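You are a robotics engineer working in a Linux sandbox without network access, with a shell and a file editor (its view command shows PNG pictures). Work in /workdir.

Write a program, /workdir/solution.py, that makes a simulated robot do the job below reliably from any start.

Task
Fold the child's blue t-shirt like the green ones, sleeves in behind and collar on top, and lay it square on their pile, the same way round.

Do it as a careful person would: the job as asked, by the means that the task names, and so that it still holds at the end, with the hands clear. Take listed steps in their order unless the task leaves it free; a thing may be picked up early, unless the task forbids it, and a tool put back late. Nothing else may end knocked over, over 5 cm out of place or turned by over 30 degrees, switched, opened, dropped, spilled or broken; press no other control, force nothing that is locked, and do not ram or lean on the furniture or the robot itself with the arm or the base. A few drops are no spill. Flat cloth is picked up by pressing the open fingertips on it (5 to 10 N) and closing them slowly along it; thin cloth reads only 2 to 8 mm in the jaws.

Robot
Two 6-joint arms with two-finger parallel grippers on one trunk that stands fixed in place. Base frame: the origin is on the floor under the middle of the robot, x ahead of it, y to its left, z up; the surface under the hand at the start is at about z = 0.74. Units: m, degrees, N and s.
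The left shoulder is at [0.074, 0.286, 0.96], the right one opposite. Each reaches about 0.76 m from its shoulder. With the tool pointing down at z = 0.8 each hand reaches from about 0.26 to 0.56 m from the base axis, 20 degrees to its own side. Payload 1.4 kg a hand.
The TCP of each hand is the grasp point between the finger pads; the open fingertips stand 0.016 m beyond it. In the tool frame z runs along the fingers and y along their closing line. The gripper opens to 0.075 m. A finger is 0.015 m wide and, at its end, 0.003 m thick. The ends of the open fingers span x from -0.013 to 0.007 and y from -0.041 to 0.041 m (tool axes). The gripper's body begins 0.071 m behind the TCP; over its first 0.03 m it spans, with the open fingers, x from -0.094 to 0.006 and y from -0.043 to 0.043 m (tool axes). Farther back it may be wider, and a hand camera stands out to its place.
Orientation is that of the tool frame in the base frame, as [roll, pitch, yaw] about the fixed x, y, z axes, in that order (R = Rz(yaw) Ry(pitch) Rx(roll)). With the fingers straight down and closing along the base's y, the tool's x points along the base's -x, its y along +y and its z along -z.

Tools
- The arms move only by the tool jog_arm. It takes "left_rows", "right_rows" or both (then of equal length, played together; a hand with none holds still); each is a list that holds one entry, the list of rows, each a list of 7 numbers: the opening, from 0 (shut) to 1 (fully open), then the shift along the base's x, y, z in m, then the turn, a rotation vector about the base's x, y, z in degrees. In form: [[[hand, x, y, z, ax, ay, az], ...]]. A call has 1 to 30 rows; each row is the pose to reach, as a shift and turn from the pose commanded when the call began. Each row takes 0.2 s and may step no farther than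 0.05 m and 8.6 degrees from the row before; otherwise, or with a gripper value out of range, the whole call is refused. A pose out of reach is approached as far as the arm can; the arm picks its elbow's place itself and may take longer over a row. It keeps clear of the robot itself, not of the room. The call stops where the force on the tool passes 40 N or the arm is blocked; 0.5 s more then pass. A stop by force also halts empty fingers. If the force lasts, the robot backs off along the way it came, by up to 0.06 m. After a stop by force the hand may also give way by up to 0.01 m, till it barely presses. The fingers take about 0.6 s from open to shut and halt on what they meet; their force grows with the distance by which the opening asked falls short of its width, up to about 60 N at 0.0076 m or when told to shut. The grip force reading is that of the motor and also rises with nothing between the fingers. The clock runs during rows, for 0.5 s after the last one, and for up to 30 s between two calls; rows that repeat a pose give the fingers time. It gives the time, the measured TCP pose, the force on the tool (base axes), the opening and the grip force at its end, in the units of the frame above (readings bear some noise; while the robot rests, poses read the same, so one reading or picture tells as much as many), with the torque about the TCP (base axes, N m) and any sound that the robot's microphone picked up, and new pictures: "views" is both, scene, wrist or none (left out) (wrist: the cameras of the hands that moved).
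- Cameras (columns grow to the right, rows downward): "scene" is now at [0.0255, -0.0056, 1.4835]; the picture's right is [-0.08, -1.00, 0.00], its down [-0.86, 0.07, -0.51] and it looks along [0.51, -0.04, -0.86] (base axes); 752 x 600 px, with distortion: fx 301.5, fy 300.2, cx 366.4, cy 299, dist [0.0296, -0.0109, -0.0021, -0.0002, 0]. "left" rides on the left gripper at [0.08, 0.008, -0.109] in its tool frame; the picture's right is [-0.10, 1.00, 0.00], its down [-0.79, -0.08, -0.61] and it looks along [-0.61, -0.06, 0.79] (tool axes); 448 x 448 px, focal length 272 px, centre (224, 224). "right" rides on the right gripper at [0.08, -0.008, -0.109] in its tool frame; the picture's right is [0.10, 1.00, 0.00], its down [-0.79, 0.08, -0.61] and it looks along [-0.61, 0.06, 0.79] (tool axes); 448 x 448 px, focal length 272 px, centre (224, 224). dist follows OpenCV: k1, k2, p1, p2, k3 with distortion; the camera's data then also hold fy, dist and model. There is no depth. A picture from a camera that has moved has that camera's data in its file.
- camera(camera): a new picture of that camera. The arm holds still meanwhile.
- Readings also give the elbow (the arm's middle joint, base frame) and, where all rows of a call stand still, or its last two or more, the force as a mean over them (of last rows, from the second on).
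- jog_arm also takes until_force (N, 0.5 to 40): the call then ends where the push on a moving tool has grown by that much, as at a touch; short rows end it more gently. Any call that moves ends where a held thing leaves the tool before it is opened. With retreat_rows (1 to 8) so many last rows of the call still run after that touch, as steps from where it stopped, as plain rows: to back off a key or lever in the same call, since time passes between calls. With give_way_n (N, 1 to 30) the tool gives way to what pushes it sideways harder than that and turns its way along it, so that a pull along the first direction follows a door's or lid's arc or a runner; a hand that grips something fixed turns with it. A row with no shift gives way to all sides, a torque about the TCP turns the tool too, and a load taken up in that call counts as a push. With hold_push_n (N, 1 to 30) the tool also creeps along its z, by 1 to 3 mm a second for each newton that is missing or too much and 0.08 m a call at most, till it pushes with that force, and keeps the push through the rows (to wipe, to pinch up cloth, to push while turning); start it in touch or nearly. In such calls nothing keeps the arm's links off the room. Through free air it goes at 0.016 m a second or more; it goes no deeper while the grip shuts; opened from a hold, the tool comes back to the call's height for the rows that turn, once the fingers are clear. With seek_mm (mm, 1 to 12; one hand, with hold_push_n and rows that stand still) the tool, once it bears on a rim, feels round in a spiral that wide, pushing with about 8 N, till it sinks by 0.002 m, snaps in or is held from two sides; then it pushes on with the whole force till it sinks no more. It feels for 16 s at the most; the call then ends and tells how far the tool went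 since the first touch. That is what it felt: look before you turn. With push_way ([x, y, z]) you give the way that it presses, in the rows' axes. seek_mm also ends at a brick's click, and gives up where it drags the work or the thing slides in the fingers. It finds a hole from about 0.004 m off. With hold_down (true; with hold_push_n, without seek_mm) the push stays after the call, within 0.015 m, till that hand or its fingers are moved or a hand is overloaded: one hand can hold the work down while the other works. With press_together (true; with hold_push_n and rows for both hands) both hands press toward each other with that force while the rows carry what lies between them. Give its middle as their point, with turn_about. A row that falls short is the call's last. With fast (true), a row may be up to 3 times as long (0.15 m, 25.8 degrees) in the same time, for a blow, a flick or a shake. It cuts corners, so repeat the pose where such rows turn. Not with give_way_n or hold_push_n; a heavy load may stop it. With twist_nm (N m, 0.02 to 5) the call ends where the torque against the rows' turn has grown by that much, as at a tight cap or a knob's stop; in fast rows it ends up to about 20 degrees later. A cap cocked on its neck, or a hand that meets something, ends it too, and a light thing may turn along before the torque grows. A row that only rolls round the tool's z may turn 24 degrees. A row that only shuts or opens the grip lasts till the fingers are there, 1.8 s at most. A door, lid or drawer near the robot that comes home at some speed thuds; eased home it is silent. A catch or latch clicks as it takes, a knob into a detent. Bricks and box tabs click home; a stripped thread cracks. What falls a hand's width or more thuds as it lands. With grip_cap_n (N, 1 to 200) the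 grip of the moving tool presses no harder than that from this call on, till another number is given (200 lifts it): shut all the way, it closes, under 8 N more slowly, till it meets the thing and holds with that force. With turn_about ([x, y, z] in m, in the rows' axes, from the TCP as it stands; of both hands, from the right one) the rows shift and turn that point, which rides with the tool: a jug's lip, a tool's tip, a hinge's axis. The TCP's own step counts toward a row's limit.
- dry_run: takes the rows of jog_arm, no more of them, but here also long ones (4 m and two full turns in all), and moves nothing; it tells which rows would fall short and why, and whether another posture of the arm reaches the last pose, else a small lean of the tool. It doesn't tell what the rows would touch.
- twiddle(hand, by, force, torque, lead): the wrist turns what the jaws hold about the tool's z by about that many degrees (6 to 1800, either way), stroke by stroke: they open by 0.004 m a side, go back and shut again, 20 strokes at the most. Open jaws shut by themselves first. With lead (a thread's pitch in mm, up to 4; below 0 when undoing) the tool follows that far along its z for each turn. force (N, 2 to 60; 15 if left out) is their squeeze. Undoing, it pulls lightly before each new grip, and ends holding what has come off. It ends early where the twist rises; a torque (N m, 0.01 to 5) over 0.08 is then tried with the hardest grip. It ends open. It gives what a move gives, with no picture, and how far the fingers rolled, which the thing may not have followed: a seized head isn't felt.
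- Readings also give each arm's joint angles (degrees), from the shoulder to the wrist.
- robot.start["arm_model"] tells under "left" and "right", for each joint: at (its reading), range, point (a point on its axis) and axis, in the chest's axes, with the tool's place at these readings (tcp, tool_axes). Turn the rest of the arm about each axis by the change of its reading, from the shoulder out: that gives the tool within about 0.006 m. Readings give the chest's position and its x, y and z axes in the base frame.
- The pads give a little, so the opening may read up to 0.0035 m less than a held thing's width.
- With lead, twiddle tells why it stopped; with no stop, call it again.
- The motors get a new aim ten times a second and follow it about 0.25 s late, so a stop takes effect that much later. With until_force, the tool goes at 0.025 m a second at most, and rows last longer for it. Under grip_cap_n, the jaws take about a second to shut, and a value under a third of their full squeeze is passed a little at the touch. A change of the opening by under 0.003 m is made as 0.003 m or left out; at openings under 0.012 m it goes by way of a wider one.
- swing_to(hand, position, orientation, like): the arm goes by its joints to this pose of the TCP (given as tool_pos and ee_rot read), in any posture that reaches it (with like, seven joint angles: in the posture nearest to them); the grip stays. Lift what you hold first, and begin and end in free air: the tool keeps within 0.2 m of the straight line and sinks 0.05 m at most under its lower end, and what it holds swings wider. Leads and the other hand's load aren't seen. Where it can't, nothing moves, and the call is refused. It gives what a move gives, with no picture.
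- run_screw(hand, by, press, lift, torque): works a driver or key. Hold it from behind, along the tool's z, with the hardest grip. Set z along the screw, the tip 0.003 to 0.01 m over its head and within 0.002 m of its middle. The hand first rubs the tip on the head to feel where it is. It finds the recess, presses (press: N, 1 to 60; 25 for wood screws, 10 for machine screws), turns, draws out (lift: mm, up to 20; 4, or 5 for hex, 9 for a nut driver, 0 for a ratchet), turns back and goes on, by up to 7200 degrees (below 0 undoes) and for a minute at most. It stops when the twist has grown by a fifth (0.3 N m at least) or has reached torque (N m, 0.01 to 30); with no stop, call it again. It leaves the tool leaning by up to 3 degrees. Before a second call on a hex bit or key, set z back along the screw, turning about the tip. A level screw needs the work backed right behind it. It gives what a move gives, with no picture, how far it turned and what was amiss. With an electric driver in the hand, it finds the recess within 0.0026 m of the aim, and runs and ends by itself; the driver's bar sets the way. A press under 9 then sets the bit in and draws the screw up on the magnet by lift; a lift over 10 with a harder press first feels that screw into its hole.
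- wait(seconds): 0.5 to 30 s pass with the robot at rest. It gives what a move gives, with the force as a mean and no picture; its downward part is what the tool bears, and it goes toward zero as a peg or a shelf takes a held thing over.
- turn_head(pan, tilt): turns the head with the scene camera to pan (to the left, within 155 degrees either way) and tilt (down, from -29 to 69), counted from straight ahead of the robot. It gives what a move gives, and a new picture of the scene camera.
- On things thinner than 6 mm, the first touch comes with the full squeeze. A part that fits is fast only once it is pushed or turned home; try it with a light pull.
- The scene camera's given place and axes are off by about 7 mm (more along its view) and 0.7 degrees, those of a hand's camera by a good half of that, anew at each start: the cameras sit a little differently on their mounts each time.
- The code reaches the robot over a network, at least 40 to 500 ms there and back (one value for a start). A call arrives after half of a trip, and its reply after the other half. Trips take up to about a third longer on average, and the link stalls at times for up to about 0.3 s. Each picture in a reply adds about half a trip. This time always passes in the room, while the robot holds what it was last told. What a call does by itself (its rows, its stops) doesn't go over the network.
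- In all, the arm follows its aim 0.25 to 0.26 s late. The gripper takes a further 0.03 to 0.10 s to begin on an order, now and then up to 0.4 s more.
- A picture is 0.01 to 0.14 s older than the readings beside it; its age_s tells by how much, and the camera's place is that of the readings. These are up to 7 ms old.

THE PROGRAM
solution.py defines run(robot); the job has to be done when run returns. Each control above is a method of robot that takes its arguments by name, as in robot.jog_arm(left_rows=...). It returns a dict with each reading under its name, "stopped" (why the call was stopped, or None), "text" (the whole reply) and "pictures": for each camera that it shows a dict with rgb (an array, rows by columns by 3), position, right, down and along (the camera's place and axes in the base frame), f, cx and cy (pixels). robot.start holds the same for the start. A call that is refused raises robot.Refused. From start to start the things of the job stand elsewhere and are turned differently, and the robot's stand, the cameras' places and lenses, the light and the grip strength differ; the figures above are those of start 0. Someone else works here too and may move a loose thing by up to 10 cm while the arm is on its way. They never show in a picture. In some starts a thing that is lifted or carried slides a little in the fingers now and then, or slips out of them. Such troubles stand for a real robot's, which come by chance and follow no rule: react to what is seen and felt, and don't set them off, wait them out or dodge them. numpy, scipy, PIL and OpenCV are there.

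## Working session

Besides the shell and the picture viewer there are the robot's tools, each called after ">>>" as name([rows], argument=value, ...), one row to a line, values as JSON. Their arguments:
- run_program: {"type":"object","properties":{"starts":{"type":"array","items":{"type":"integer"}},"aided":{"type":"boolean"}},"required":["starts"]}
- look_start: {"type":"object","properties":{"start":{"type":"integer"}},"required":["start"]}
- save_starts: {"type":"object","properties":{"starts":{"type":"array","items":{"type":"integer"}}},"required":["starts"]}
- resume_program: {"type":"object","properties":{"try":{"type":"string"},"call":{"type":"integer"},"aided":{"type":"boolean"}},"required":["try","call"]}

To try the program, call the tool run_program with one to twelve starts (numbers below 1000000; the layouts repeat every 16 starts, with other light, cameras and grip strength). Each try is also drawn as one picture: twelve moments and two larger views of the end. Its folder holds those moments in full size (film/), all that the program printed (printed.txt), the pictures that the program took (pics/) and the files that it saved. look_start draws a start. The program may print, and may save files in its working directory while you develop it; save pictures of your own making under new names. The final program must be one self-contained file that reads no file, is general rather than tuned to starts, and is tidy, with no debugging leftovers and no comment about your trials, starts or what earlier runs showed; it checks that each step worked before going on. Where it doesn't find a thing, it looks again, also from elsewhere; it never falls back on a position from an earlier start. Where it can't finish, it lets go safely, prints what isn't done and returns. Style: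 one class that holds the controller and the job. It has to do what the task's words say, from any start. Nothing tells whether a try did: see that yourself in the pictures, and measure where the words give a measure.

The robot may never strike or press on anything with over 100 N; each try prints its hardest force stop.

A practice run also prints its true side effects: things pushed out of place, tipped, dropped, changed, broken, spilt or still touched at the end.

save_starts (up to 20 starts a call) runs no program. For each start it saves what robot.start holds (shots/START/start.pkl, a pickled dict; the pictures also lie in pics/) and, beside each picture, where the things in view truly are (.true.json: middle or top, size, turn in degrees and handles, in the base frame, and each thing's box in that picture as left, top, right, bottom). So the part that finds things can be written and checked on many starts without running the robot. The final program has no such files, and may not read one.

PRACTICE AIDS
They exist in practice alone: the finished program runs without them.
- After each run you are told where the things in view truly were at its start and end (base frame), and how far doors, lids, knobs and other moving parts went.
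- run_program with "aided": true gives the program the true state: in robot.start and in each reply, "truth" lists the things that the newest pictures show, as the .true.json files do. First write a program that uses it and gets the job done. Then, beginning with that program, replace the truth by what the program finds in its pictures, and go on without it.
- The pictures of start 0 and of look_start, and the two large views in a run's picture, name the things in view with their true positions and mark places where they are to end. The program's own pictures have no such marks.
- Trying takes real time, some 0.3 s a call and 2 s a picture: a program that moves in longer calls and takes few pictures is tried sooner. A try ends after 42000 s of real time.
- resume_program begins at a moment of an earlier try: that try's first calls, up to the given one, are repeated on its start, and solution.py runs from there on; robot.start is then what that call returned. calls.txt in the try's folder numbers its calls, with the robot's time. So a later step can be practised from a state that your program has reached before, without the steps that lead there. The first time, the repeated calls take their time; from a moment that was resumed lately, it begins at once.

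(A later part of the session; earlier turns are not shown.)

```bash
cd /workdir; cat src/g_pile.py src/h_job.py src/z_run.py
```

```text
    # ---------------------------------------------------------------- the pile

    def sight_pile(self, expected):
        """Looks for the pile. An arm that hides a part of it is swung away for a second picture, which fills the gap."""
        self.survey()
        place = expected or self.find_pile(self.cam)
        for hand in HANDS:
            if place and place.centre[0] < 0.32 and SIDE[hand] * place.centre[1] > 0.42:
                tip = at(ARM_BASE[hand] + 0.62 * unit(-35 * SIDE[hand]), 0.98)
                self.move({hand: [(tip, tool(-35 * SIDE[hand], 50))]})
                cloth = (self.green(self.cam) | self.blue(self.cam))[..., None]
                self.cam = dict(self.cam, rgb=np.where(cloth, self.cam["rgb"], self.look()["rgb"]))
                self.rest(hand)
        return self.follow_cargo(expected) or self.find_pile(self.cam, expected) or expected

    def blue_over(self, place):
        """The blue that shows on and around a pile at that place."""
        return self.blue({"rgb": self.top_view(self.cam, *place, PILE_BOX + 0.06, PILE_TOP + 0.018, 0.004)})

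    def follow_cargo(self, expected):
        """Where the pile has gone, to judge by the shirt that was laid on it; None if that doesn't ride on it."""
        def mismatch(place):
            return np.mean(self.blue_over(place) ^ self.cargo) + abs(place.heading - expected.heading) / 3000

        if self.cargo is None or (outline := self.outline(self.cam, PILE_TOP + 0.018)) is None:
            return None
        best = Place(self.resample(outline, 100).mean(axis=0), expected.heading)
        for shift, twists in ((0.015, range(-90, 91, 10)), (0.008, (-5, 0, 5)), (0.004, (-3, 0, 3)), (0.002, (-1, 0, 1))):
            best = min((Place(best.centre + [x, y], best.heading + twist)
                        for x, y in itertools.product((-shift, 0, shift), repeat=2) for twist in twists), key=mismatch)
        return best if mismatch(best) < 0.2 else None

    def watch_pile(self):
        """Finds the pile. Where someone else has moved it, its home moves along."""
        found = self.sight_pile(self.pile)
        shift, twist = found.centre - self.pile.centre, wrap(found.heading - self.pile.heading)
        if norm(shift) > 0.03:
            self.home = Place(self.home.centre + shift, self.home.heading + twist)
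        self.pile = found

    def covers_pile(self, points, margin=0.0):
        """Which points lie over the pile."""
        return (np.abs((points - self.pile.centre) @ axes(self.pile.heading)) < PILE_BOX / 2 + margin).all(axis=-1)

    def route(self, goal, outline):
        """Places, a short step apart, that take the pile to the goal: on the table, in reach and clear of the outline.

        The pile turns only while it slides, so a turn on the spot becomes a small detour.
        """
        start = np.r_[self.pile.centre, self.pile.heading]
        end = np.r_[goal.centre, start[2] + wrap(goal.heading - start[2])]
        least = min(0.006 * abs(end[2] - start[2]), 0.2)
        span = max(norm(end[:2] - start[:2]), least, 0.01)
        bends = (start + end) / 2 + self.random.uniform(-1, 1, (1500, 1, 3)) * [0.5, 0.5, 80] * span
        bends[0] = (start + end) / 2
        share = np.linspace(0, 1, math.ceil(span / 0.08) + 1)[1:, None]
        paths = np.concatenate([start + (bends - start) * share, bends + (end - bends) * share], axis=1)
        centres = paths[..., :2]
        reach = np.minimum(*(norm(centres - ARM_BASE[hand]) for hand in HANDS))
        trouble = np.maximum.reduce([min(0.1, self.room(goal.centre)) - self.room(centres), reach - 0.63, 0.24 - reach])
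        if outline is not None:
            local = (self.resample(outline, 60) - centres[:, :, None]) @ [1, 1j] * np.exp(-1j * np.radians(paths[..., 2:]))
            gaps = np.maximum(np.abs(local.real) - PILE_BOX[0] / 2, np.abs(local.imag) - PILE_BOX[1] / 2)
            trouble = np.maximum(trouble, 0.3 * (0.04 - gaps.min(axis=2)))
        legs = np.array([bends[:, 0] - start, end - bends[:, 0]])
        length = norm(legs * [1, 1, 0.002]).sum(axis=0) + 2 * np.maximum(least - norm(legs[..., :2]).sum(axis=0), 0)
        return [Place(p[:2], p[2]) for p in paths[np.argmin(length + 30 * np.maximum(trouble, 0).sum(axis=1))]]

    def sliding_way(self, hand, stages, spot, twist):
        """Poses of a hand that presses on a spot of the pile and leads it through the stages, as far as it can."""
        way, spot = [], (spot - self.pile.centre) @ axes(self.pile.heading)
        for before, (centre, heading) in zip(stages[:1] + stages, stages):
            lead = 0.02 * (centre - before.centre) / max(norm(centre - before.centre), 0.01)
            place = at(centre + axes(heading) @ spot + lead, PILE_TOP)
            heading += twist + np.clip(heading - stages[0].heading, -7, 7)
            frame = self.leant(hand, place, tool(heading), 4, heading)
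            if self.slack(hand, place, frame) < 1 or self.underside(frame) < 0 or self.clearance({hand: (place, frame)}) < 0:
                break
            way.append((self.pressed(hand, place, 10), frame))
        return way

    def slide_pile(self, goal):
        """Slides the bare pile under the open fingertips as far as one hand can; gives where it should be.

        A firm press near its middle, one finger behind the other, keeps the shirts from shifting on each other.
        """
        stages, options = [self.pile] + self.route(goal, self.outline(self.cam)), []
        for hand, twist, nearer in itertools.product(HANDS, range(-180, 180, 15), (0, 0.02, 0.04)):
            spot = self.pile.centre - nearer * unit(self.azimuth(hand, self.pile.centre))
            if len(way := self.sliding_way(hand, stages, spot, twist)) > 1:
                awkward = np.mean([abs(wrap(bearing(b[1][:, 1]) - bearing(b[0] - a[0]), 180))
                                   + 0.5 * abs(self.joints(hand, *b)[0][5]) for a, b in zip(way, way[1:])])
                options.append((awkward / 200 + 20 * nearer - 2 * len(way) / len(stages), hand, spot, way))
        if not options:
            return None
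        _, hand, spot, way = min(options, key=lambda option: option[0])
        top, frame, (end, last) = at(spot, PILE_TOP), way[0][1], way[-1]
        if not self.move({hand: self.way_to(hand, top, frame, 1.0)}) or self.has_moved(self.green):
            return None
        self.move({hand: [(self.pressed(hand, top, 0), frame, None, 2), (*way[0], None, 4)] + way[1:]
                   + [(end, last, None, 2), (at(end, top[2] + 0.04), last)]}, 0.018)
        return stages[len(way) - 1]

    @staticmethod
    def plan_push(start, goal, style):
        """The push in that style which takes the pile nearest to the goal."""
        shift, wanted = goal.centre - start.centre, wrap(goal.heading - start.heading)
        face = round(wrap(bearing(shift) - start.heading - wanted / 2) / 90)
        slant, length = wrap(bearing(shift) - start.heading - 90 * face), max(norm(shift), 0.001)
        twist = np.clip(np.clip(0.8 * wanted, 2 * (slant - SLANT), 2 * (slant + SLANT)), wanted - 14, wanted + 14)
        twist = np.clip(twist, -230 * length, 230 * length)
        depth, span, lever = PILE_BOX[face % 2] / 2, PILE_BOX[1 - face % 2] / 2 - 0.05, 0.012 * math.radians(twist) / length
        aside = np.clip(-depth * math.tan(math.radians(np.clip(slant - twist / 2, -SLANT, SLANT))) - lever, -span, span)
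        way = start.heading + 90 * face - math.degrees(math.atan((aside + lever) / depth))
        arc = shift @ unit(way + twist / 2) / np.sinc(twist / 360)
        return Push([Place(start.centre + arc * share * np.sinc(twist * share / 360) * unit(way + twist * share / 2),
                           start.heading + twist * share) for share in np.linspace(0, 1, 7)], face % 4, aside, style)

    def pushing_way(self, places, face, aside, style):
        """A hand, its way there and its poses with the open fingertips at the lowest shirt's edge; or None."""
        z = TABLE + 0.012 + 0.002 * min(len(self.jammed), 3)
        for hand in HANDS:
            poses = []
            for (centre, heading), back in zip(places[:1] + places + places[-1:], [0.035] + [0] * len(places) + [0.03]):
                inward = heading + 90 * face
                tip = at(centre + axes(inward) @ [-PILE_BOX[face % 2] / 2 - 0.005 - back, aside], z)
                frame = self.leant(hand, tip, tool(inward + style.facing, style.lean), 2, inward + style.facing)
                if (self.slack(hand, tip, frame) < 0 or self.underside(frame) < -0.006
                        or frame[:2, 2] @ unit(inward) < (-0.3 if style.facing else 0.5)):
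                    break
                poses.append((tip, frame))
            else:
                over = self.way_to(hand, poses[0][0] + 0.05 * UP, poses[0][1], 1.0)
                if self.fits(self.rows({hand: over + poses})):
                    return hand, over, poses
        return None

    def choose_push(self, goal):
        """The first of one or two pushes that take the loaded pile to the goal, or None."""
        def miss(place):
            return max(norm(place.centre - goal.centre) / 0.015, abs(wrap(place.heading - goal.heading)) / 15)

        def cost(pushes):
            rooms = [self.room(place.centre) for push in pushes for place in push.places]
            return (max(miss(pushes[-1].places[-1]), 1) + 50 * max(min(rooms[0], 0.13) - min(rooms), 0)
                    + sum(push.style.cost + self.jammed.count(push.face)
                          + 2 * norm(push.places[-1].centre - push.places[0].centre) for push in pushes))

        plans = [[self.plan_push(self.pile, goal, style)] for style in PUSH_STYLES]
        for first, second in list(itertools.product(PUSH_STYLES, repeat=2)) * 1000:
            x, y, twist = self.random.uniform(-1, 1, 3) * [0.25, 0.25, 70]
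            push = self.plan_push(self.pile, Place((self.pile.centre + goal.centre) / 2 + [x, y], self.pile.heading + twist), first)
            if norm(push.places[-1].centre - self.pile.centre) > 0.025:
                plans.append([push, self.plan_push(push.places[-1], goal, second)])
        ranked, refused = sorted(plans, key=cost), []
        for push, *later in (plan for k, plan in enumerate(ranked) if k < 600 or k % 4 == 0 or len(plan) == 1):
            if miss(([push] + later)[-1].places[-1]) > miss(self.pile) - 0.3:
                continue
            if refused.count((push.face, push.style)) > 8 or not all(self.pushing_way(*p) for p in [push] + later):
                continue
            hand, over, poses = self.pushing_way(*push)
            if self.is_free({hand: over + poses}):
                return push
            refused.append((push.face, push.style))
        return None

    def push_pile(self, goal):
        """Pushes the loaded pile toward the goal; gives where it should be.

        A long curve ends half way, for a look. Friction holds the hand up while the arm reaches out, so its height
        is set right after each stretch.
        """
        if not (push := self.choose_push(goal)):
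            return None
        if abs(push.places[-1].heading - self.pile.heading) > 45:
            push = push._replace(places=push.places[:4])
        hand, over, (*poses, (end, _)) = self.pushing_way(*push)
        if not self.move({hand: over}) or self.has_moved(self.blue):
            return None
        lift, reached = 0.002, self.pile
        for place, a, b in zip(push.places, poses, poses[1:]):
            outward = self.joints(hand, *b)[0][1] > self.joints(hand, *a)[0][1]
            lift = np.clip(lift, -0.01 if outward else 0, 0.004)
            if not self.move({hand: [(tip + lift * UP, frame) for tip, frame in (a, b)]}, until_force=30):
                self.jammed.append(push.face)
                break
            lift, reached = lift + end[2] - self.tip(hand)[2], place
        end, frame = self.aim[hand][0] + end - poses[-1][0], self.aim[hand][1]
        self.move({hand: [(end + 0.02 * UP, frame), (end + 0.1 * UP, frame)]}, 0.025)
        return reached

    def bring_pile(self, goal, miss):
        """Moves the pile toward goal() till miss() is under 1, looking after each move; tells whether it came near."""
        self.watch_pile()
        for moves in range(8):
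            if miss() < 1 + 0.1 * max(moves - 2, 0):
                break
            if expected := (self.push_pile if self.is_loaded(self.cam, self.pile) else self.slide_pile)(goal()):
                self.pile = self.sight_pile(expected)
            else:
                self.watch_pile()
        return miss() < 1.6

    def park_pile(self):
        """Takes the pile out of the room that the shirt needs."""
        side = np.sign(self.origin[1] if abs(self.origin[1]) > 0.05 else self.pile.centre[1])

        def miss():
            along, across = (self.pile.centre - self.origin) @ axes(self.heading)
            half = np.abs(axes(self.pile.heading - self.heading)) @ PILE_BOX / 2
            return min(0.28 + half[1] - side * across, 0.13 + along + half[0]) / 0.02

        def goal():
            centre = self.spot((self.pile.centre - self.origin) @ unit(self.heading), 0.39 * side)
            room = self.room(centre)
            return Place(centre + unit(self.heading) * np.clip(2 * (np.clip(room, 0.13, 0.55) - room), -0.4, 0.15),
                         self.heading)

        return self.bring_pile(goal, miss)

    def fetch_pile(self, packet, length):
        """Slides the pile to just in front of the folded shirt, the same way round."""
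        goal = Place(packet.centre - unit(packet.heading) * (length / 2 + PILE_BOX[0] / 2 + 0.04), packet.heading)

        def miss():
            ahead, aside = (self.pile.centre - goal.centre) @ axes(goal.heading)
            return max(ahead / 0.012, -ahead / 0.025, abs(aside) / 0.03, abs(wrap(self.pile.heading - goal.heading)) / 10)

        return self.room(goal.centre) > 0.03 and self.bring_pile(lambda: goal, miss)

    def return_pile(self):
        """Brings the pile back to where it lay at first."""
        return self.bring_pile(lambda: self.home, lambda: max(norm(self.pile.centre - self.home.centre) / 0.025,
                                                              abs(wrap(self.pile.heading - self.home.heading)) / 19))

    def draw_on(self, outline, packet, miss):
        """Takes the folded shirt by the corners of its fold and draws it over the pile; tells whether it held."""
        along, across = axes(packet.heading).T
        start, width = self.near_edge(outline, packet.heading, 1, 0.008 + 0.005 * miss)
        poses, gap = self.corner_poses(start, packet.heading, width - 0.04, 90), width - 0.036
        ahead, heading = unit(self.pile.heading), self.pile.heading
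        end = self.pile.centre + axes(heading) @ ((start - packet.centre) @ axes(packet.heading) + [0.007, 0])
        way = self.chain([self.facing(middle, z, heading, gap, 90) for middle, z, heading in (
            (start, TABLE + 0.03, packet.heading), (start - 0.04 * along, PILE_TOP + 0.075, packet.heading),
            (end + 0.17 * ahead, PILE_TOP + 0.135, heading), (end + 0.11 * ahead, PILE_TOP + 0.13, heading),
            (end + 0.05 * ahead, PILE_TOP + 0.09, heading), (end + 0.003 * ahead, PILE_TOP + 0.035, heading),
            (end, PILE_TOP + 0.012, heading))])
        if not (self.pinch(poses, 0.7, 4) and self.carry(way, 0.027)):
            return self.put_down()
        self.let_go({hand: 0.02 * SIDE[hand] * across - 0.005 * ahead for hand in HANDS}, 0.45)
        return True

    def stack(self, heading):
        """Gets the folded shirt onto the pile; tells whether it was drawn on."""
        for miss in range(3):
            if (outline := self.survey(TABLE + 0.012)) is None or self.covers_pile(outline, -0.02).any():
                return False
            packet, size = self.measure(outline, heading)
            if size.max() > 0.28 or abs(packet.heading - self.heading) > 22 or not self.fetch_pile(packet, size[0]):
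                return False
            if (outline := self.survey(TABLE + 0.012)) is None:
                return False
            seen = self.measure(outline, heading)[0]
            if norm(seen.centre - packet.centre) < 0.015 and self.draw_on(outline, seen, miss):
                moved = self.has_moved(self.green)
                self.survey()
                if moved:
                    self.pile = self.find_pile(self.cam, self.pile) or self.pile
                self.cargo = self.blue_over(self.pile)
                return True
        return False

    def misplacement(self):
        """Under 1 if the shirt lies square on the pile, edge over edge."""
        outlines = [self.outline(self.cam, PILE_TOP + z) for z in (0.005, 0.018)]
        if outlines[0] is None:
            return np.inf
        local = (np.array(outlines) - self.pile.centre) @ axes(self.pile.heading) + SETBACK
        edges = np.c_[local.max(axis=1), -local.min(axis=1)].min(axis=0) - np.tile(FOLDED / 2, 2)
        askew = abs(self.measure(outlines[0], self.pile.heading)[0].heading - self.pile.heading)
        return max(edges.max() / 0.017, -edges.min() / 0.022, askew / 8)

    # ---------------------------------------------------------------- the job

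    def look_around(self):
        """Turns the head till the shirt and the pile are well in view; tells whether they are."""
        self.rest(*HANDS)
        for pan, tilt in VIEWS:
            self.reading = self.robot.turn_head(pan=pan, tilt=tilt)
            if self.survey() is not None and (pile := self.home or self.find_pile(self.cam)):
                aside = bearing(pile.centre)
                if abs(aside - pan) > 55:
                    self.reading = self.robot.turn_head(pan=aside - math.copysign(55, aside - pan), tilt=tilt)
                    self.survey()
                return True
        return False

    def prepare(self):
        """Finds the shirt, the pile and the table; tells whether all are there."""
        if not self.look_around():
            return False
        self.calibrate()
        self.home = self.pile = self.sight_pile(None)
        if (outline := self.survey()) is None or not self.pile:
            return False
        self.table = self.find_table(self.cam, outline.mean(axis=0))
        self.choose_workplace()
        return True

    def spread(self):
        """Hangs and lays the shirt till it lies flat, back up and collar near; gives outline, neck and heading.

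        After the hands have changed over, a sleeve that doesn't show in full lies under the shirt and would stick out.
        The longer the hem isn't caught, the more the choice of corners is left to chance.
        """
        before, state, fruitless = None, None, 0
        for turns_left in range(TURNS, -1, -1):
            self.park_pile()
            if (outline := self.survey()) is None or self.room(outline).max() < 0:
                break
            if state == "laid" and not self.shows_print(self.cam):
                neck, heading, flaw = self.fit_flat(outline, before == "turned")
                if flaw < 1 + 0.1 * self.refused_lays:
                    self.refused_lays = 0
                    return outline, neck, heading
                self.refused_lays += 1
            if turns_left:
                before, state = state, self.turn_over(outline, state, 0.01 + 0.05 * max(fruitless - 4, 0))
                fruitless = 0 if state else fruitless + 1
        return None

    def attempt(self, allowed):
        """Spreads, folds and stacks the shirt, as long as its flaw is allowed; gives that flaw, or None if it broke off."""
        if not (flat := self.spread()) or (heading := self.fold(*flat)) is None:
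            return None
        outline = self.survey(TABLE + 0.018)
        if outline is None or self.flaw(outline, heading, TABLE) > 1.25 * allowed or not self.stack(heading):
            return None
        if (outline := self.outline(self.cam, PILE_TOP + 0.012)) is None:
            return None
        flaw = max(self.misplacement(), self.flaw(outline, self.pile.heading, PILE_TOP))
        if flaw > allowed:
            return None
        self.return_pile()
        return flaw if self.follow_cargo(self.pile) else None

    def work(self):
        """Does the job; gives what is left undone."""
        if not self.prepare():
            return ["the blue shirt, the green pile or their table was not found"]
        undone = ["the shirt does not lie folded on the pile"]
        for allowed in ALLOWED_FLAWS:
            last = self.reading["t"] > PATIENCE
            if (flaw := self.attempt(np.inf if last else allowed)) is not None:
                undone = [] if flaw <= 1 else ["the shirt does not lie neat and square on the pile"]
            if flaw is not None or last or not self.look_around():
                break
        return undone + ([] if self.return_pile() else ["the pile is not back in its place"])

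    def run(self):
        """Does the job, ends with the hands empty and clear, and prints what isn't done."""
        try:
            undone = self.work()
        except self.robot.Refused as refusal:
            undone = [f"the job was broken off, as the robot refused a call: {refusal}"]
            self.aim = {hand: self.pose(hand) for hand in HANDS}
            self.put_down()
        self.rest(*HANDS)
        for line in undone:
            print("Not done:", line)


def run(robot):
    ShirtFolder(robot).run()
```

```bash
cd /workdir; cat src/e_spread.py src/f_fold.py
```

```text
    # ---------------------------------------------------------------- spreading the shirt out

    def choose_workplace(self):
        """Where the flat shirt's collar belongs: as near the middle as the table allows, its hem toward both hands."""
        for aside in np.copysign(np.arange(0, 0.37, 0.01), self.table[0]):
            self.origin, self.heading = np.array([0.29 + 0.09 * abs(aside), aside]), -78 * aside
            self.origin[0] += max(0.02 - self.room(self.origin), 0)
            if all(self.room(self.spot(*p)) > -0.012 for p in PATTERN - [PATTERN[0, 0], 0]):
                break
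        self.front = np.clip(self.origin, [0, -0.15], [1, 0.15])

    def spot(self, along, across=0.0):
        """A place on the table, counted from where the collar of the flat shirt belongs."""
        return self.origin + along * unit(self.heading) + across * unit(self.heading + 90)

    def room(self, p):
        """How far a place lies inside the table's near edge."""
        return p @ unit(self.table[0]) - self.table[1]

    def both(self, stages, splay=45, lean=0):
        """Ways for two hands from (middle, height, bearing from right to left, gap) for each stage.

        With no splay the hands head toward each other; it turns them away from the robot.
        """
        ways = {hand: [] for hand in HANDS}
        for (middle, z, line, gap), hand in itertools.product(stages, HANDS):
            tip = at(middle + SIDE[hand] * gap / 2 * unit(line), z)
            own = self.azimuth(hand, tip)
            heading = own + np.clip(wrap(line - 90 - SIDE[hand] * (90 - splay) - own), -105, 105)
            ways[hand].append((tip, self.leant(hand, tip, tool(heading, lean))))
        return ways

    def misses_at(self, p):
        """How often a pinch near that place has missed since the shirt last hung."""
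        return sum(norm(p[:2] - q) < 0.05 for q in self.missed)

    def pinching_place(self, hand, outline, corner, window=0.08):
        """A place just inside the corner, deeper after a miss, or as near to it as hand and table reach; or None."""
        misses = self.misses_at(corner[0])
        wanted = corner[0] - (0.011 + 0.012 * misses) * unit(corner[1])
        places = self.grid(wanted, 0, (window, window), 0.002).reshape(-1, 2)
        inset = -self.distance_field(outline, 0.002)(places @ [1, 1j])
        fit = ((inset > 0.003 + 0.008 * misses) & (norm(places - ARM_BASE[hand]) < REACH) & (self.room(places) > 0.012)
               & ~self.covers_pile(places, 0.03))
        return places[fit][np.argmin((norm(places - wanted) + 0.5 * inset)[fit])] if fit.any() and misses < 3 else None

    def plan_hold(self, outline, left, right):
        """Pinching poses at two corners, the way from there up to the hang, and its gap; or None."""
        places = {hand: self.pinching_place(hand, outline, corner) for hand, corner in zip(HANDS, (left, right))}
        if any(p is None for p in places.values()):
            return None
        line = 90 + wrap(bearing(places["left"] - places["right"]) - 90)
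        if abs(line - 90 + self.heading) > 115:
            return None
        # A hand that heads away from the other one would twist its corner on the way up.
        options = [self.grips(hand, places[hand], inward + wrap(outward + 90 - inward, 180), 1.1)
                   for hand, (_, outward), inward in zip(HANDS, (left, right), (line - 170, line - 10))]
        start, gap = (places["left"] + places["right"]) / 2, max(norm(places["left"] - places["right"]), 0.16)
        lift = self.both([(start + (self.front + [0.08, 0] - start) * share, z, line + (90 - line) * share, gap)
                          for share, z in ((0.4, 0.92), (0.8, 1.05), (1, HANG))])
        tries = 0
        for pair in sorted(itertools.product(*options), key=lambda pair: pair[0][0] + pair[1][0]):
            poses = {hand: pose for hand, (_, pose) in zip(HANDS, pair)}
            if self.clearance(poses) < 0.006 + 0.004 * tries:
                continue
            up = {hand: [(tip + 0.06 * UP, frame)] + lift[hand] for hand, (tip, frame) in poses.items()}
            if self.can_pinch(poses, up):
                return poses, up, gap
            tries += 1
            if tries == 8:
                break
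        return None

    def tighten(self, stage, gap):
        """Moves the hands apart till the cloth holds them back; gives the gap at which it is just taut."""
        while gap < 0.54:
            gap += 0.035
            if not self.carry(self.both([(*stage, gap)])):
                return None
            measured = norm(self.tip("left")[:2] - self.tip("right")[:2])
            if gap - measured > 0.006:
                return measured - 0.35 * (gap - measured) - 0.006
        return gap

    def put_down(self):
        """Lays whatever the hands still hold on the middle of the table and lets go."""
        idle = [hand for hand in HANDS if not self.holds(hand)]
        busy = [hand for hand in HANDS if hand not in idle]
        if idle:
            self.move({hand: [(self.aim[hand][0] + 0.01 * UP, self.aim[hand][1], 0.5, 3)] for hand in idle})
            self.rest(*idle)
        if len(busy) == 2:
            gap = max(0.16, norm(self.tip("left") - self.tip("right")) - 0.03)
            if min(self.tip(hand)[2] for hand in HANDS) > 0.85:
                self.move(self.both([(self.front + [0.3, 0], TABLE + 0.03, 90, gap)]))
        elif busy and self.tip(busy[0])[2] > 0.85:
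            hand = busy[0]
            stages = [at(self.front + [0.12, -0.1 * SIDE[hand]], 1.1),
                      at(self.front + [0.22, 0.18 * SIDE[hand]], TABLE + 0.03)]
            self.move({hand: [(tip, tool(self.azimuth(hand, tip))) for tip in stages]})
        if busy:
            self.let_go({hand: np.zeros(2) for hand in busy}, 0.5)

    def hang(self, poses, up, gap):
        """Hangs the shirt taut between the hands; gives their gap, or None with the hands empty."""
        misses = max(self.misses_at(tip) for tip, _ in poses.values())
        if (self.pinch(poses, min(0.5 + 0.15 * misses, 0.8), min(5 + misses, 7)) and self.carry(up)
                and (gap := self.tighten((self.front + [0.08, 0], HANG, 90), gap - 0.01))):
            self.missed = []
            return gap
        self.missed += [poses[hand][0][:2] for hand in HANDS if not self.holds(hand)]
        return self.put_down()

    def lay_away(self, gap):
        """Lowers the hanging shirt near the table's edge and draws it out, so that its near side ends on top."""
        near = max(-0.08, 0.19 - min(self.spot(0, side * gap / 2)[0] for side in (1, -1)))
        stages = [(near, HANG), (near, 1.13), (0.12 + 0.4 * near, 0.99), (0.26, 0.855), (0.365, 0.78), (0.4, TABLE + 0.018)]
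        if not self.carry(self.both([(self.spot(along), z, self.heading + 90, gap) for along, z in stages]), 0.04):
            return self.put_down()
        self.let_go({hand: 0.028 * unit(self.heading + 50 * SIDE[hand]) for hand in HANDS})
        return True

    def lay_turned(self, gap):
        """Lays the shirt down a quarter turn round, so that the hands can change over."""
        side = -1 if self.front[1] < -0.05 else 1
        (near, far), base = HANDS[::side], np.array([0.29, self.front[1]])
        stages = [(0.13, 0.08, 1.14, 35), (0.16, 0.19, 1.04, 58), (0.175, 0.11, 0.88, 68), (0.18, 0.02, TABLE + 0.022, 75)]
        if not self.carry(self.both([(base + [x, side * y], z, 90 + side * twist, gap)
                                     for x, y, z, twist in stages], 70), 0.04):
            return self.put_down()
        self.let_go({far: 0.025 * unit(-45 * side)})
        tip, frame = self.aim[near]
        end = tip[:2] + 0.12 * unit(-87 * side)
        self.move({near: [(at(end + [1.4 * max(0.035 - self.room(end), 0), 0], tip[2]), frame)]}, 0.04)
        self.let_go({near: 0.025 * unit(-115 * side)})
        return True

    def drag_in(self, outline):
        """Draws the shirt by one hand off the pile, or to where both can reach it."""
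        places = [(p - 0.03 * unit(outward), PILE_TOP, outward)
                  for p, outward in self.corners(self.outline(self.cam, PILE_TOP + 0.012)) if self.covers_pile(p, 0.01)]
        places += [(p - 0.02 * unit(outward), TABLE, outward)
                   for p, outward in self.corners(outline) if not self.covers_pile(p, 0.06)]
        for k, hand in itertools.product(self.random.permutation(len(places)), self.random.permutation(HANDS)):
            p, z, outward = places[k]
            for _, (_, frame) in self.grips(hand, p, outward + 90, 0)[:1]:
                pose = {hand: (at(p, z), frame)}
                up = {hand: [(at(p, z + 0.1), frame), (at(self.front + [0.12, 0], 1.1), tool(-40 * SIDE[hand]))]}
                if self.room(p) > 0.012 and self.can_pinch(pose, up):
                    if self.pinch(pose, 0.6) and self.move(up):
                        self.missed = []
                    return self.put_down()
        return None

    def turn_over(self, outline, state, whim):
        """Hangs the shirt from its best two corners and lays it down again; gives the new state.

        That is "laid" when it was laid from its hem with the back up, and "turned" when the hands have to change over.
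        """
        self.cargo = None
        if self.covers_pile(outline, -0.02).any():
            return self.drag_in(outline)

        def holds():
            if state == "turned" and (corners := self.corners(outline)):
                places = [self.released[OTHER[hand]] for hand in HANDS]
                pair = [min(corners, key=lambda corner: norm(corner[0] - p)) for p in places]
                if all(norm(corner[0] - p) < 0.07 for corner, p in zip(pair, places)):
                    yield 1.0, pair
            for (hem, pair), way in itertools.product(self.holds_to_try(outline, state == "laid", whim)[:8], (1, -1)):
                yield hem, sorted(pair, key=lambda corner: -way * corner[0][1])

        for hem, pair in holds():
            if plan := self.plan_hold(outline, *pair):
                break
        else:
            return self.drag_in(outline)
        if not (gap := self.hang(*plan)):
            return None
        if hem < 0.3 or not 0.2 < gap < 0.33:
            self.lay_away(gap)
        elif self.shows_print(self.look()):
            return "turned" if self.lay_turned(gap) else None
        elif self.lay_away(gap):
            return "laid"
        return None

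    # ---------------------------------------------------------------- folding

    def farthest(self, outline, neck, heading, way, reach):
        """The outline's point on the table that lies farthest that way; all as (along, across) from the neck."""
        local = (outline - neck) @ axes(heading)
        local = local[(self.room(outline) > 0.015) & (local[:, 0] > reach[0]) & (local[:, 0] < reach[1])]
        return local[np.argmax(local @ way)] if len(local) else np.zeros(2)

    def fold_over(self, p, q, heading, ease):
        """Pinches the cloth's edge at p, or as near as can be reached, and turns it over to q.

        At the top of its arc the hand gives the cloth so much ease toward the collar.
        """
        hands = sorted(HANDS, key=lambda hand: max(norm(p - ARM_BASE[hand]), norm(q - ARM_BASE[hand])))
        rise = 0.055 + 0.15 * norm(q - p)
        for back, hand in itertools.product(np.arange(0, 0.07, 0.005), hands):
            start = p - back * unit(heading)
            for cost, (tip, frame) in self.grips(hand, start, heading, 0.3)[:1]:
                arc = [at(start + (q - p) * share - ease * height * unit(heading), TABLE + 0.014 + rise * height)
                       for share, height in ((0.05, 0.2), (0.3, 0.65), (0.6, 1), (0.85, 0.7), (1, 0.35), (1, 0))]
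                level = tool(bearing(frame[:2, 1]) - 90)
                way = {hand: [(point, self.leant(hand, point, level)) for point in arc]}
                if cost < 60 and self.can_pinch({hand: (tip, frame)}, way):
                    if self.pinch({hand: (tip, frame)}) and self.carry(way, 0.035):
                        self.let_go({hand: 0.032 * (q - p) / norm(q - p)})
                        return True
                    return self.put_down()
        return None

    def flap(self, outline, neck, heading, side, sleeve):
        """Where to pinch a sleeve or a hem corner, and where to lay it, as (along, across) from the neck."""
        if sleeve:
            p = self.farthest(outline, neck, heading, [-0.35, side], (0.03, 0.2)) + [0.005, -0.008 * side]
            line = SIDE_FOLD + 0.12 * max(0.222 - side * p[1], 0)
            return p, np.array([p[0] - SLEEVE_UP, 2 * line * side - p[1]])
        p = self.farthest(outline, neck, heading, [0.6, side], (0.33, 0.5)) - [0.014, 0.005 * side]
        return p, np.array([p[0], (2 * SIDE_FOLD - 0.143) * side])

    def fold_sides(self, outline, neck, heading):
        """Folds each hem corner and sleeve over the back; gives the outline of the strip, or None."""
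        for side, sleeve in itertools.product((1, -1), (False, True)):
            for miss in range(3):
                p, q = self.flap(outline, neck, heading, side, sleeve)
                if side * p[1] < 0.105:
                    break
                p = p - [0, 0.006 * miss * side]
                done = self.fold_over(neck + axes(heading) @ p, neck + axes(heading) @ q, heading, 0 if sleeve else 0.015)
                before, outline = outline, self.survey()
                if outline is None or not done and norm(outline.mean(axis=0) - before.mean(axis=0)) > 0.025:
                    return None
                if done and side * self.flap(outline, neck, heading, side, sleeve)[0][1] < side * p[1] - 0.015:
                    break
            else:
                return None
        _, length, width = self.extent(outline, self.rectangle(outline)[1])
        return outline if length > 0.38 and width < FOLDED[1] + 0.04 else None

    def turned_in(self, hand, heading, inward, lean):
        """Heading and lean of a hand turned inward by that angle; it goes back first where its wrist can't turn so far."""
        way = heading - inward * SIDE[hand]
        return (way + 180, -lean / 2) if SIDE[hand] * self.heading < -10 else (way, lean)

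    def facing(self, middle, z, heading, gap, inward, lean=28):
        """Poses of two hands that hold the ends of an edge."""
        poses = {}
        for hand in HANDS:
            tip = at(middle + SIDE[hand] * gap / 2 * unit(heading + 90), z)
            poses[hand] = (tip, self.leant(hand, tip, tool(*self.turned_in(hand, heading, inward, lean))))
        return poses

    @staticmethod
    def chain(stages):
        return {hand: [stage[hand] for stage in stages] for hand in HANDS}

    def corner_poses(self, middle, heading, gap, inward):
        """Pinching poses of two hands that face each other, leant till there is room between them."""
        return max((self.facing(middle, TABLE, heading, gap, inward, lean) for lean in range(28, 43, 2)),
                   key=lambda poses: min(self.clearance(poses), 0.014))

    def near_edge(self, outline, heading, slope, inset):
        """The middle and width of the outline a little way in from its two near corners."""
        local = self.resample(outline, 600) @ axes(heading)
        along = np.mean([local[np.argmax(local @ [-slope, side]), 0] for side in (1, -1)]) + inset
        across = local[np.abs(local[:, 0] - along) < 0.003, 1]
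        return axes(heading) @ [along, (across.min() + across.max()) / 2], np.ptp(across)

    def fold_collar(self, outline, miss):
        """Turns the collar half of the strip over onto the hem half; gives its heading, or None."""
        middle, heading, _, _ = self.rectangle(outline)
        heading = self.heading + wrap(heading - self.heading, 180)
        along, across = axes(heading).T
        neck = middle + along * ((outline - middle) @ along).min()
        reach = (outline - neck) @ along
        hem = self.extent(outline[reach > reach.max() - 0.08], heading)[0] + 0.04 * along
        start, width = self.near_edge(outline, heading, 0.7, 0.007 + 0.005 * miss)
        gap = width - 0.026 - 0.006 * miss
        end = hem + (OVERLAP - (start - neck) @ along) * along
        back = np.clip(max(norm(end + SIDE[hand] * gap / 2 * across - ARM_BASE[hand]) for hand in HANDS) - 0.7, 0, 0.06)
        poses, gap = self.corner_poses(start, heading, gap, 115), gap + 0.012
        rise = [(start + (ahead - back) * along, z, inward, 32)
                for ahead, z, inward in ((0, 0.02, 115), (0.015, 0.04, 105), (0.05, 0.1, 95), (0.11, 0.15, 90))]
        fall = [(end - (short + back) * along, z, inward, 28)
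                for short, z, inward in ((0.185, 0.16, 90), (0.082, 0.125, 85), (0.02, 0.075, 80), (0, 0.035, 80))]
        way = self.chain([self.facing(middle, TABLE + z, heading, gap, *posture) for middle, z, *posture in rise + fall])
        if not (self.pinch(poses, 0.55 + 0.08 * miss, 4 + miss) and self.carry(way, 0.036)):
            return self.put_down()
        self.let_go({hand: 0.022 * along + 0.008 * SIDE[hand] * across for hand in HANDS}, 0.3)
        return heading

    def measure(self, outline, heading):
        """The folded shirt's place near that heading, with its length and width."""
        heading += wrap(self.rectangle(outline)[1] - heading, 90)
        centre, *size = self.extent(outline, heading)
        return Place(centre, heading), np.array(size)

    @staticmethod
    def collar_offset(local):
        """Where across a packet's outline the collar lies, to judge by its two points that stand out."""
        def front(across):
            return local[np.abs(local[:, 1] - across) < 0.005, 0].max(initial=0)

        def standing_out(middle, side):
            inner, point, outer = (front(middle + side * across) for across in (0.03, 0.046, 0.062))
            return np.clip(point - outer, -0.01, 0.015) + min(point - inner, 0.01)

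        middles = np.arange(-0.04, 0.041, 0.002)
        scores = np.array([min(standing_out(middle, 1), standing_out(middle, -1)) for middle in middles])
        return middles[scores > scores.max() - 0.002].mean()

    def flaw(self, outline, heading, z):
        """Under 1 if the shirt is a smooth, square packet of the green ones' size with collar and print in the middle on top."""
        centre, found, *size = self.rectangle(outline)
        bulk = np.array(size if abs(wrap(found - heading, 180)) < 45 else size[::-1])
        if bulk.min() < 0.12:
            return np.inf
        (_, heading), size = self.measure(outline, heading)
        local = (self.resample(outline, 600) - centre) @ axes(heading)
        sticking_out = max(-local[:, 0].min() - bulk[0] / 2, np.abs(local[:, 1]).max() - bulk[1] / 2)
        empty = 1 - cv2.contourArea(outline.astype(np.float32)) / np.ptp(local, axis=0).prod()
        view = self.top_view(self.cam, centre, heading, bulk - 0.03, z + 0.025)
        blue, cells = self.blue({"rgb": view}), self.grid(0, 0, bulk - 0.03, 0.002)
        plain = cv2.erode(np.float32(blue), np.ones((9, 9))) * (np.abs(cells[..., 0] + 0.005) < bulk[0] / 2 - 0.055)
        if np.count_nonzero(~blue) < 300 or not plain.any():
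            return np.inf
        fine, coarse = (cv2.GaussianBlur(np.log(view.sum(axis=2) + 1) * plain, (0, 0), sigma)[plain > 0]
                        / cv2.GaussianBlur(plain, (0, 0), sigma)[plain > 0] for sigma in (1.5, 6))
        flank = 0.015 * abs(centre @ unit(heading + 90))
        return max(np.abs((bulk + size) / 2 + [0.004, -flank] - FOLDED).max() / 0.017, sticking_out / 0.014,
                   empty / 0.2, abs(self.collar_offset(local)) / 0.023, abs(cells[~blue][:, 1].mean() - 0.005) / 0.02,
                   np.abs(fine - coarse).mean() / 0.035)

    def fold(self, outline, neck, heading):
        """Folds the flat shirt; gives the packet's heading, or None."""
        outline = self.fold_sides(outline, neck, heading)
        for miss in range(4):
            if outline is None or self.rectangle(outline)[2] < 0.38:
                break
            if (heading := self.fold_collar(outline, miss)) is not None:
                return heading
            outline = self.survey()
        return None
```

```bash
cd /workdir; cat dev/y1.py dev/hdr.py dev/mk2.py; cat dev/chk8.py; cat dev/pushes2.py; cat dev/judge.py; cat dev/truth066.txt
```

```text
class Late(Exception): pass
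_park=J.park_pile
def park(j):
    if j.reading['t']>1000: raise Late()
    return _park(j)
J.park_pile=park
def run(robot):
    j=begin(robot,J)
    try: j.run(); print('END',j.pile,j.home); j.misplacement(); snap(j,'end')
    except Late: print('LATE')
    except Exception: print(traceback.format_exc())
import traceback
class J(ShirtFolder):
    def plan_hold(j,O,a,b):
        r=super().plan_hold(O,a,b); K=getattr(j.robot,'K',np.zeros((5,3))); print('   plan',a[0],b[0],bool(r),[int(np.argmin(norm(K[:,:2]-c[0]))) for c in (a,b)],[round(float(norm(K[:,:2]-c[0]).min()),3) for c in (a,b)]); return r
    def calibrate(j):
        super().calibrate(); print('CAL',j.camera_error*1000,j.joint_error)
    def show_hand(j,h):
        r=super().show_hand(h); j.__dict__.setdefault('background',{})[h]=r; return r
    def choose_workplace(j):
        super().choose_workplace(); print('TABLE',j.table,j.origin,j.heading)
        for h,r in j.background.items(): print('RES',h,np.array([norm(project(j.cam,t+f@pt)-px) for po,pt,px in r for t,f in[j.converted(h,po,1)]]).round(1))
def logged(name,args=False):
    f=getattr(ShirtFolder,name)
    def g(j,*a):
        r=f(j,*a); print(name.upper(),[x for x in a if not callable(x) and (not isinstance(x,np.ndarray) or x.size<4)] if args else '',r if not isinstance(r,np.ndarray) else r.shape); return r
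    setattr(J,name,g)
for n in('turn_over','fit_flat','fold_sides','fold_collar','flaw','misplacement','attempt','stack','draw_on','fetch_pile','return_pile','sight_pile','drag_in'): logged(n)
for n in('fold_over','push_pile','slide_pile'): logged(n,True)
"""mk2.py EXPERIMENT [TRY CALL]: builds solution.py from src + devtools + experiment"""
import sys,glob,pickle,os,numpy as np
src=''.join(open(f).read() for f in sorted(glob.glob('/workdir/src/[a-y]_*.py'))); head=''
if len(sys.argv)>2:
    tr,call=sys.argv[2:4]; D=f'/workdir/runs/{tr}/'
    t=[float(l.split()[1]) for l in open(D+'calls.txt') if l.split()[0]==call][0]
    if os.path.exists(D+'state.pkl'):
        S=[]; f=open(D+'state.pkl','rb')
        while f.peek(1): S.append(pickle.load(f))
        ts=max(s[0] for s in S if s[0]<=t+0.06); d=[s for s in S if s[0]==ts][-1][1]
    else:
        st=min((eval(l) for l in open(D+'state.txt')),key=lambda s:abs(s['t']-t)); ts=st['t']
        d=dict(aim={h:tuple(map(np.array,v)) for h,v in st['cmd'].items()},opening=st['open'],camera_error=np.array(st['fix']),tip_offset={h:np.array(v) for h,v in st['off'].items()})
    print('resume',t,ts); head=f'STATE={pickle.dumps(d).hex()!r}\n'
open('/workdir/solution.py','w').write(head+src+open('/workdir/dev/devtools.py').read()+open('/workdir/dev/'+sys.argv[1]).read())
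"""noisy pushes home"""
import sys,time; sys.path.insert(0,'/workdir/dev'); from lib import *; import mock
src=open('/workdir/dev/chk7.py').read(); exec(src[src.index('PILES='):src.index('for lay in')])
rng=np.random.default_rng(1)
class N(S):
    def choose_push(s,g): r=ShirtFolder.choose_push(s,g); s.log.append(r and (r.face,r.style.facing,s.pushing_way(*r)[0][0])); return r
    def push_pile(s,g):
        r=ShirtFolder.push_pile(s,g)
        if r: k=min(1,0.4+norm(r.centre-s.pile.centre)/0.15); r=Place(r.centre+k*rng.normal(0,0.01,2),r.heading+k*rng.normal(0,5))
        return r
lay=int(sys.argv[1])
pic=load([f for f in sorted(glob.glob('/workdir/runs/0[45][026]_*/p001*')) if int(f.split('start')[1].split('/')[0])%16==lay][-1])
for k in range(int(sys.argv[2])):
    r=mock.Robot(0,lambda s,c:pic); s=N(r); s.log=[]; s.O=j.outline(pic); s.survey(); s.table=table=j.find_table(pic,s.O.mean(axis=0)) if k==0 else table; s.choose_workplace(); s.random=rng
    s.home=Place(np.array(PILES[lay]),H[lay]+90.); s.pile=Place(s.spot(0.055,0)+rng.normal(0,0.015,2),s.heading+rng.normal(0,6)); s.top=True
    if k==0 and lay==5: s.pile=Place(np.array([0.627,0.013]),67.)
    t=time.time(); ok=s.return_pile(); print(ok,round(norm(s.pile.centre-s.home.centre)*1000),round(wrap(s.pile.heading-s.home.heading)),s.log,round(time.time()-t),flush=True)
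import sys,glob,re,ast; exec(open('/workdir/dev/lib.py').read())
def place(l):
    m=re.findall(r'centre=\(\[\s*(\S+?)\s*,\s*(\S+?)\s*\]\), heading=(\S+?)\)',l); return [(np.array([float(a),float(b)]),float(c)) for a,b,c in m]
for run in sys.argv[1:]:
  for d in sorted(glob.glob(f'/workdir/runs/{run}_*')):
    pend=None
    for l in open(d+'/log.txt'):
        if l.startswith('PUSH_PILE'):
            P=place(l)
            if len(P)==2: pend=(seen,P[1])
        elif l.startswith('SIGHT_PILE'):
            seen=place(l)[0]
            if pend:
                (s,h),(e,g)=pend; pend=None
                if norm(e-s)>0.2: print(d[-12:],'plan',np.round([*(e-s)*1e3,wrap(g-h)]).astype(int),'err',np.round([*(seen[0]-e)*1e3,wrap(seen[1]-g)]).astype(int))
"""judge.py RUN: end states of unaided tries against the true pile"""
import sys,glob,json; exec(open('/workdir/dev/lib.py').read()); ims=[]; raw=[]
run=sys.argv[1]
def pic(f):
    c=viz.load(f); return j.balanced({k:(np.array(v) if k in('position','right','down','along') else v) for k,v in c.items()})
for l in open(f'/workdir/dev/truth{run}.txt'):
    a,b,g=[np.array(x.split(),float) for x in l.split('|')]; s=int(a[0]); F=sorted(glob.glob(f'/workdir/runs/{run}_start{s}/pics/*scene.png'),key=lambda f:int(f.split('/')[-1].split('_')[0])); j.cast=None
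    last=pic(F[-1]); same=[f for f in F[:40] if norm(np.array(json.load(open(f[:-3]+'json'))['along'])-last['along'])<0.003]
    first=max((pic(f) for f in same[:24]),key=lambda c:j.green(c).sum()) if s%16==1 else pic(same[0])
    P=j.find_pile(first); shift=a[1:3]-P.centre; last['position']=last['position']+at(shift,0)
    if s%16==1:
        o=pic(F[-2]); last['rgb']=np.where((j.green(o)|j.blue(o))[...,None],o['rgb'],last['rgb'])
    j.cam=last; j.pile=Place(g[:2],g[2]+90) if len(g) else j.find_pile(last,Place(b[:2]+0.12*(b[2:]-b[:2]),bearing(b[2:]-b[:2])))
    O=[j.outline(last,PILE_TOP+z) for z in(0.005,0.018)]; A=axes(j.pile.heading); loc=(np.array(O)-j.pile.centre)@A
    e=np.c_[loc.max(1),-loc.min(1)].min(0)-np.tile(FOLDED/2,2); Om=j.outline(last,PILE_TOP+0.012)
    print(s,'cam',np.round(shift*1000),'edges F L B R',np.round(e*1000),'size',np.round((e[:2]+e[2:])*1000),'askew',round(j.measure(O[0],j.pile.heading)[0].heading-j.pile.heading),'true mid',np.round((b[:2]-j.pile.centre)@A*1000),'neck',np.round((b[2:]-j.pile.centre)@A*1000),'flaw %.2f'%j.flaw(Om,j.pile.heading,PILE_TOP),'home',round(norm(j.pile.centre-a[1:3])*1000),round(wrap(j.pile.heading-90-a[3])))
    im=np.ascontiguousarray(j.top_view(last,*j.pile,(0.36,0.36),PILE_TOP+0.01,0.36/399.5).clip(0,255).astype(np.uint8)); h=(FOLDED/2/0.36*400).astype(int)
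    cv2.rectangle(im,(200-h[1],200-h[0]),(200+h[1],200+h[0]),(255,0,0),1); cv2.putText(im,str(s),(3,14),0,.55,(255,0,0),1)
    n=(b[2:]-j.pile.centre)@A/0.36*400; cv2.circle(im,(int(200-n[1]),int(200-n[0])),3,(255,0,255),-1); ims.append(im)
viz.sheet(ims,4,'/workdir/tmp/r.png')
1008 .497 -.509 -76 | .452 -.521 .577 -.468 | .472 -.511 -70
1009 .137 -.625 -134 | .143 -.612 .218 -.706 | .14 -.621 -150
1010 .497 -.482 -81 | .487 -.5 .609 -.457 | .493 -.491 -66
1011 .538 -.32 -96 | .506 -.307 .628 -.339 | .525 -.315 -109
1012 .49 -.297 -93 | .461 -.297 .591 -.29 | .477 -.293 -87
1013 .667 -.056 -16 | .684 -.046 .73 .079 |
1014 .505 -.413 -108 | .478 -.4 .592 -.467 | .495 -.412 -124
1015 .48 -.357 -86 | .449 -.365 .569 -.329 | .464 -.357 -72
1016 .503 -.494 -92 | .465 -.494 .596 -.478 | .482 -.494 -81
1017 .462 -.37 -86 | .455 -.359 .581 -.323 | .473 -.342 -76
1018 .451 -.463 -85 | .438 -.472 .569 -.433 | .457 -.47 -78
1019 .421 -.469 -88 | .413 -.48 .534 -.454 | .421 -.473 -81
```

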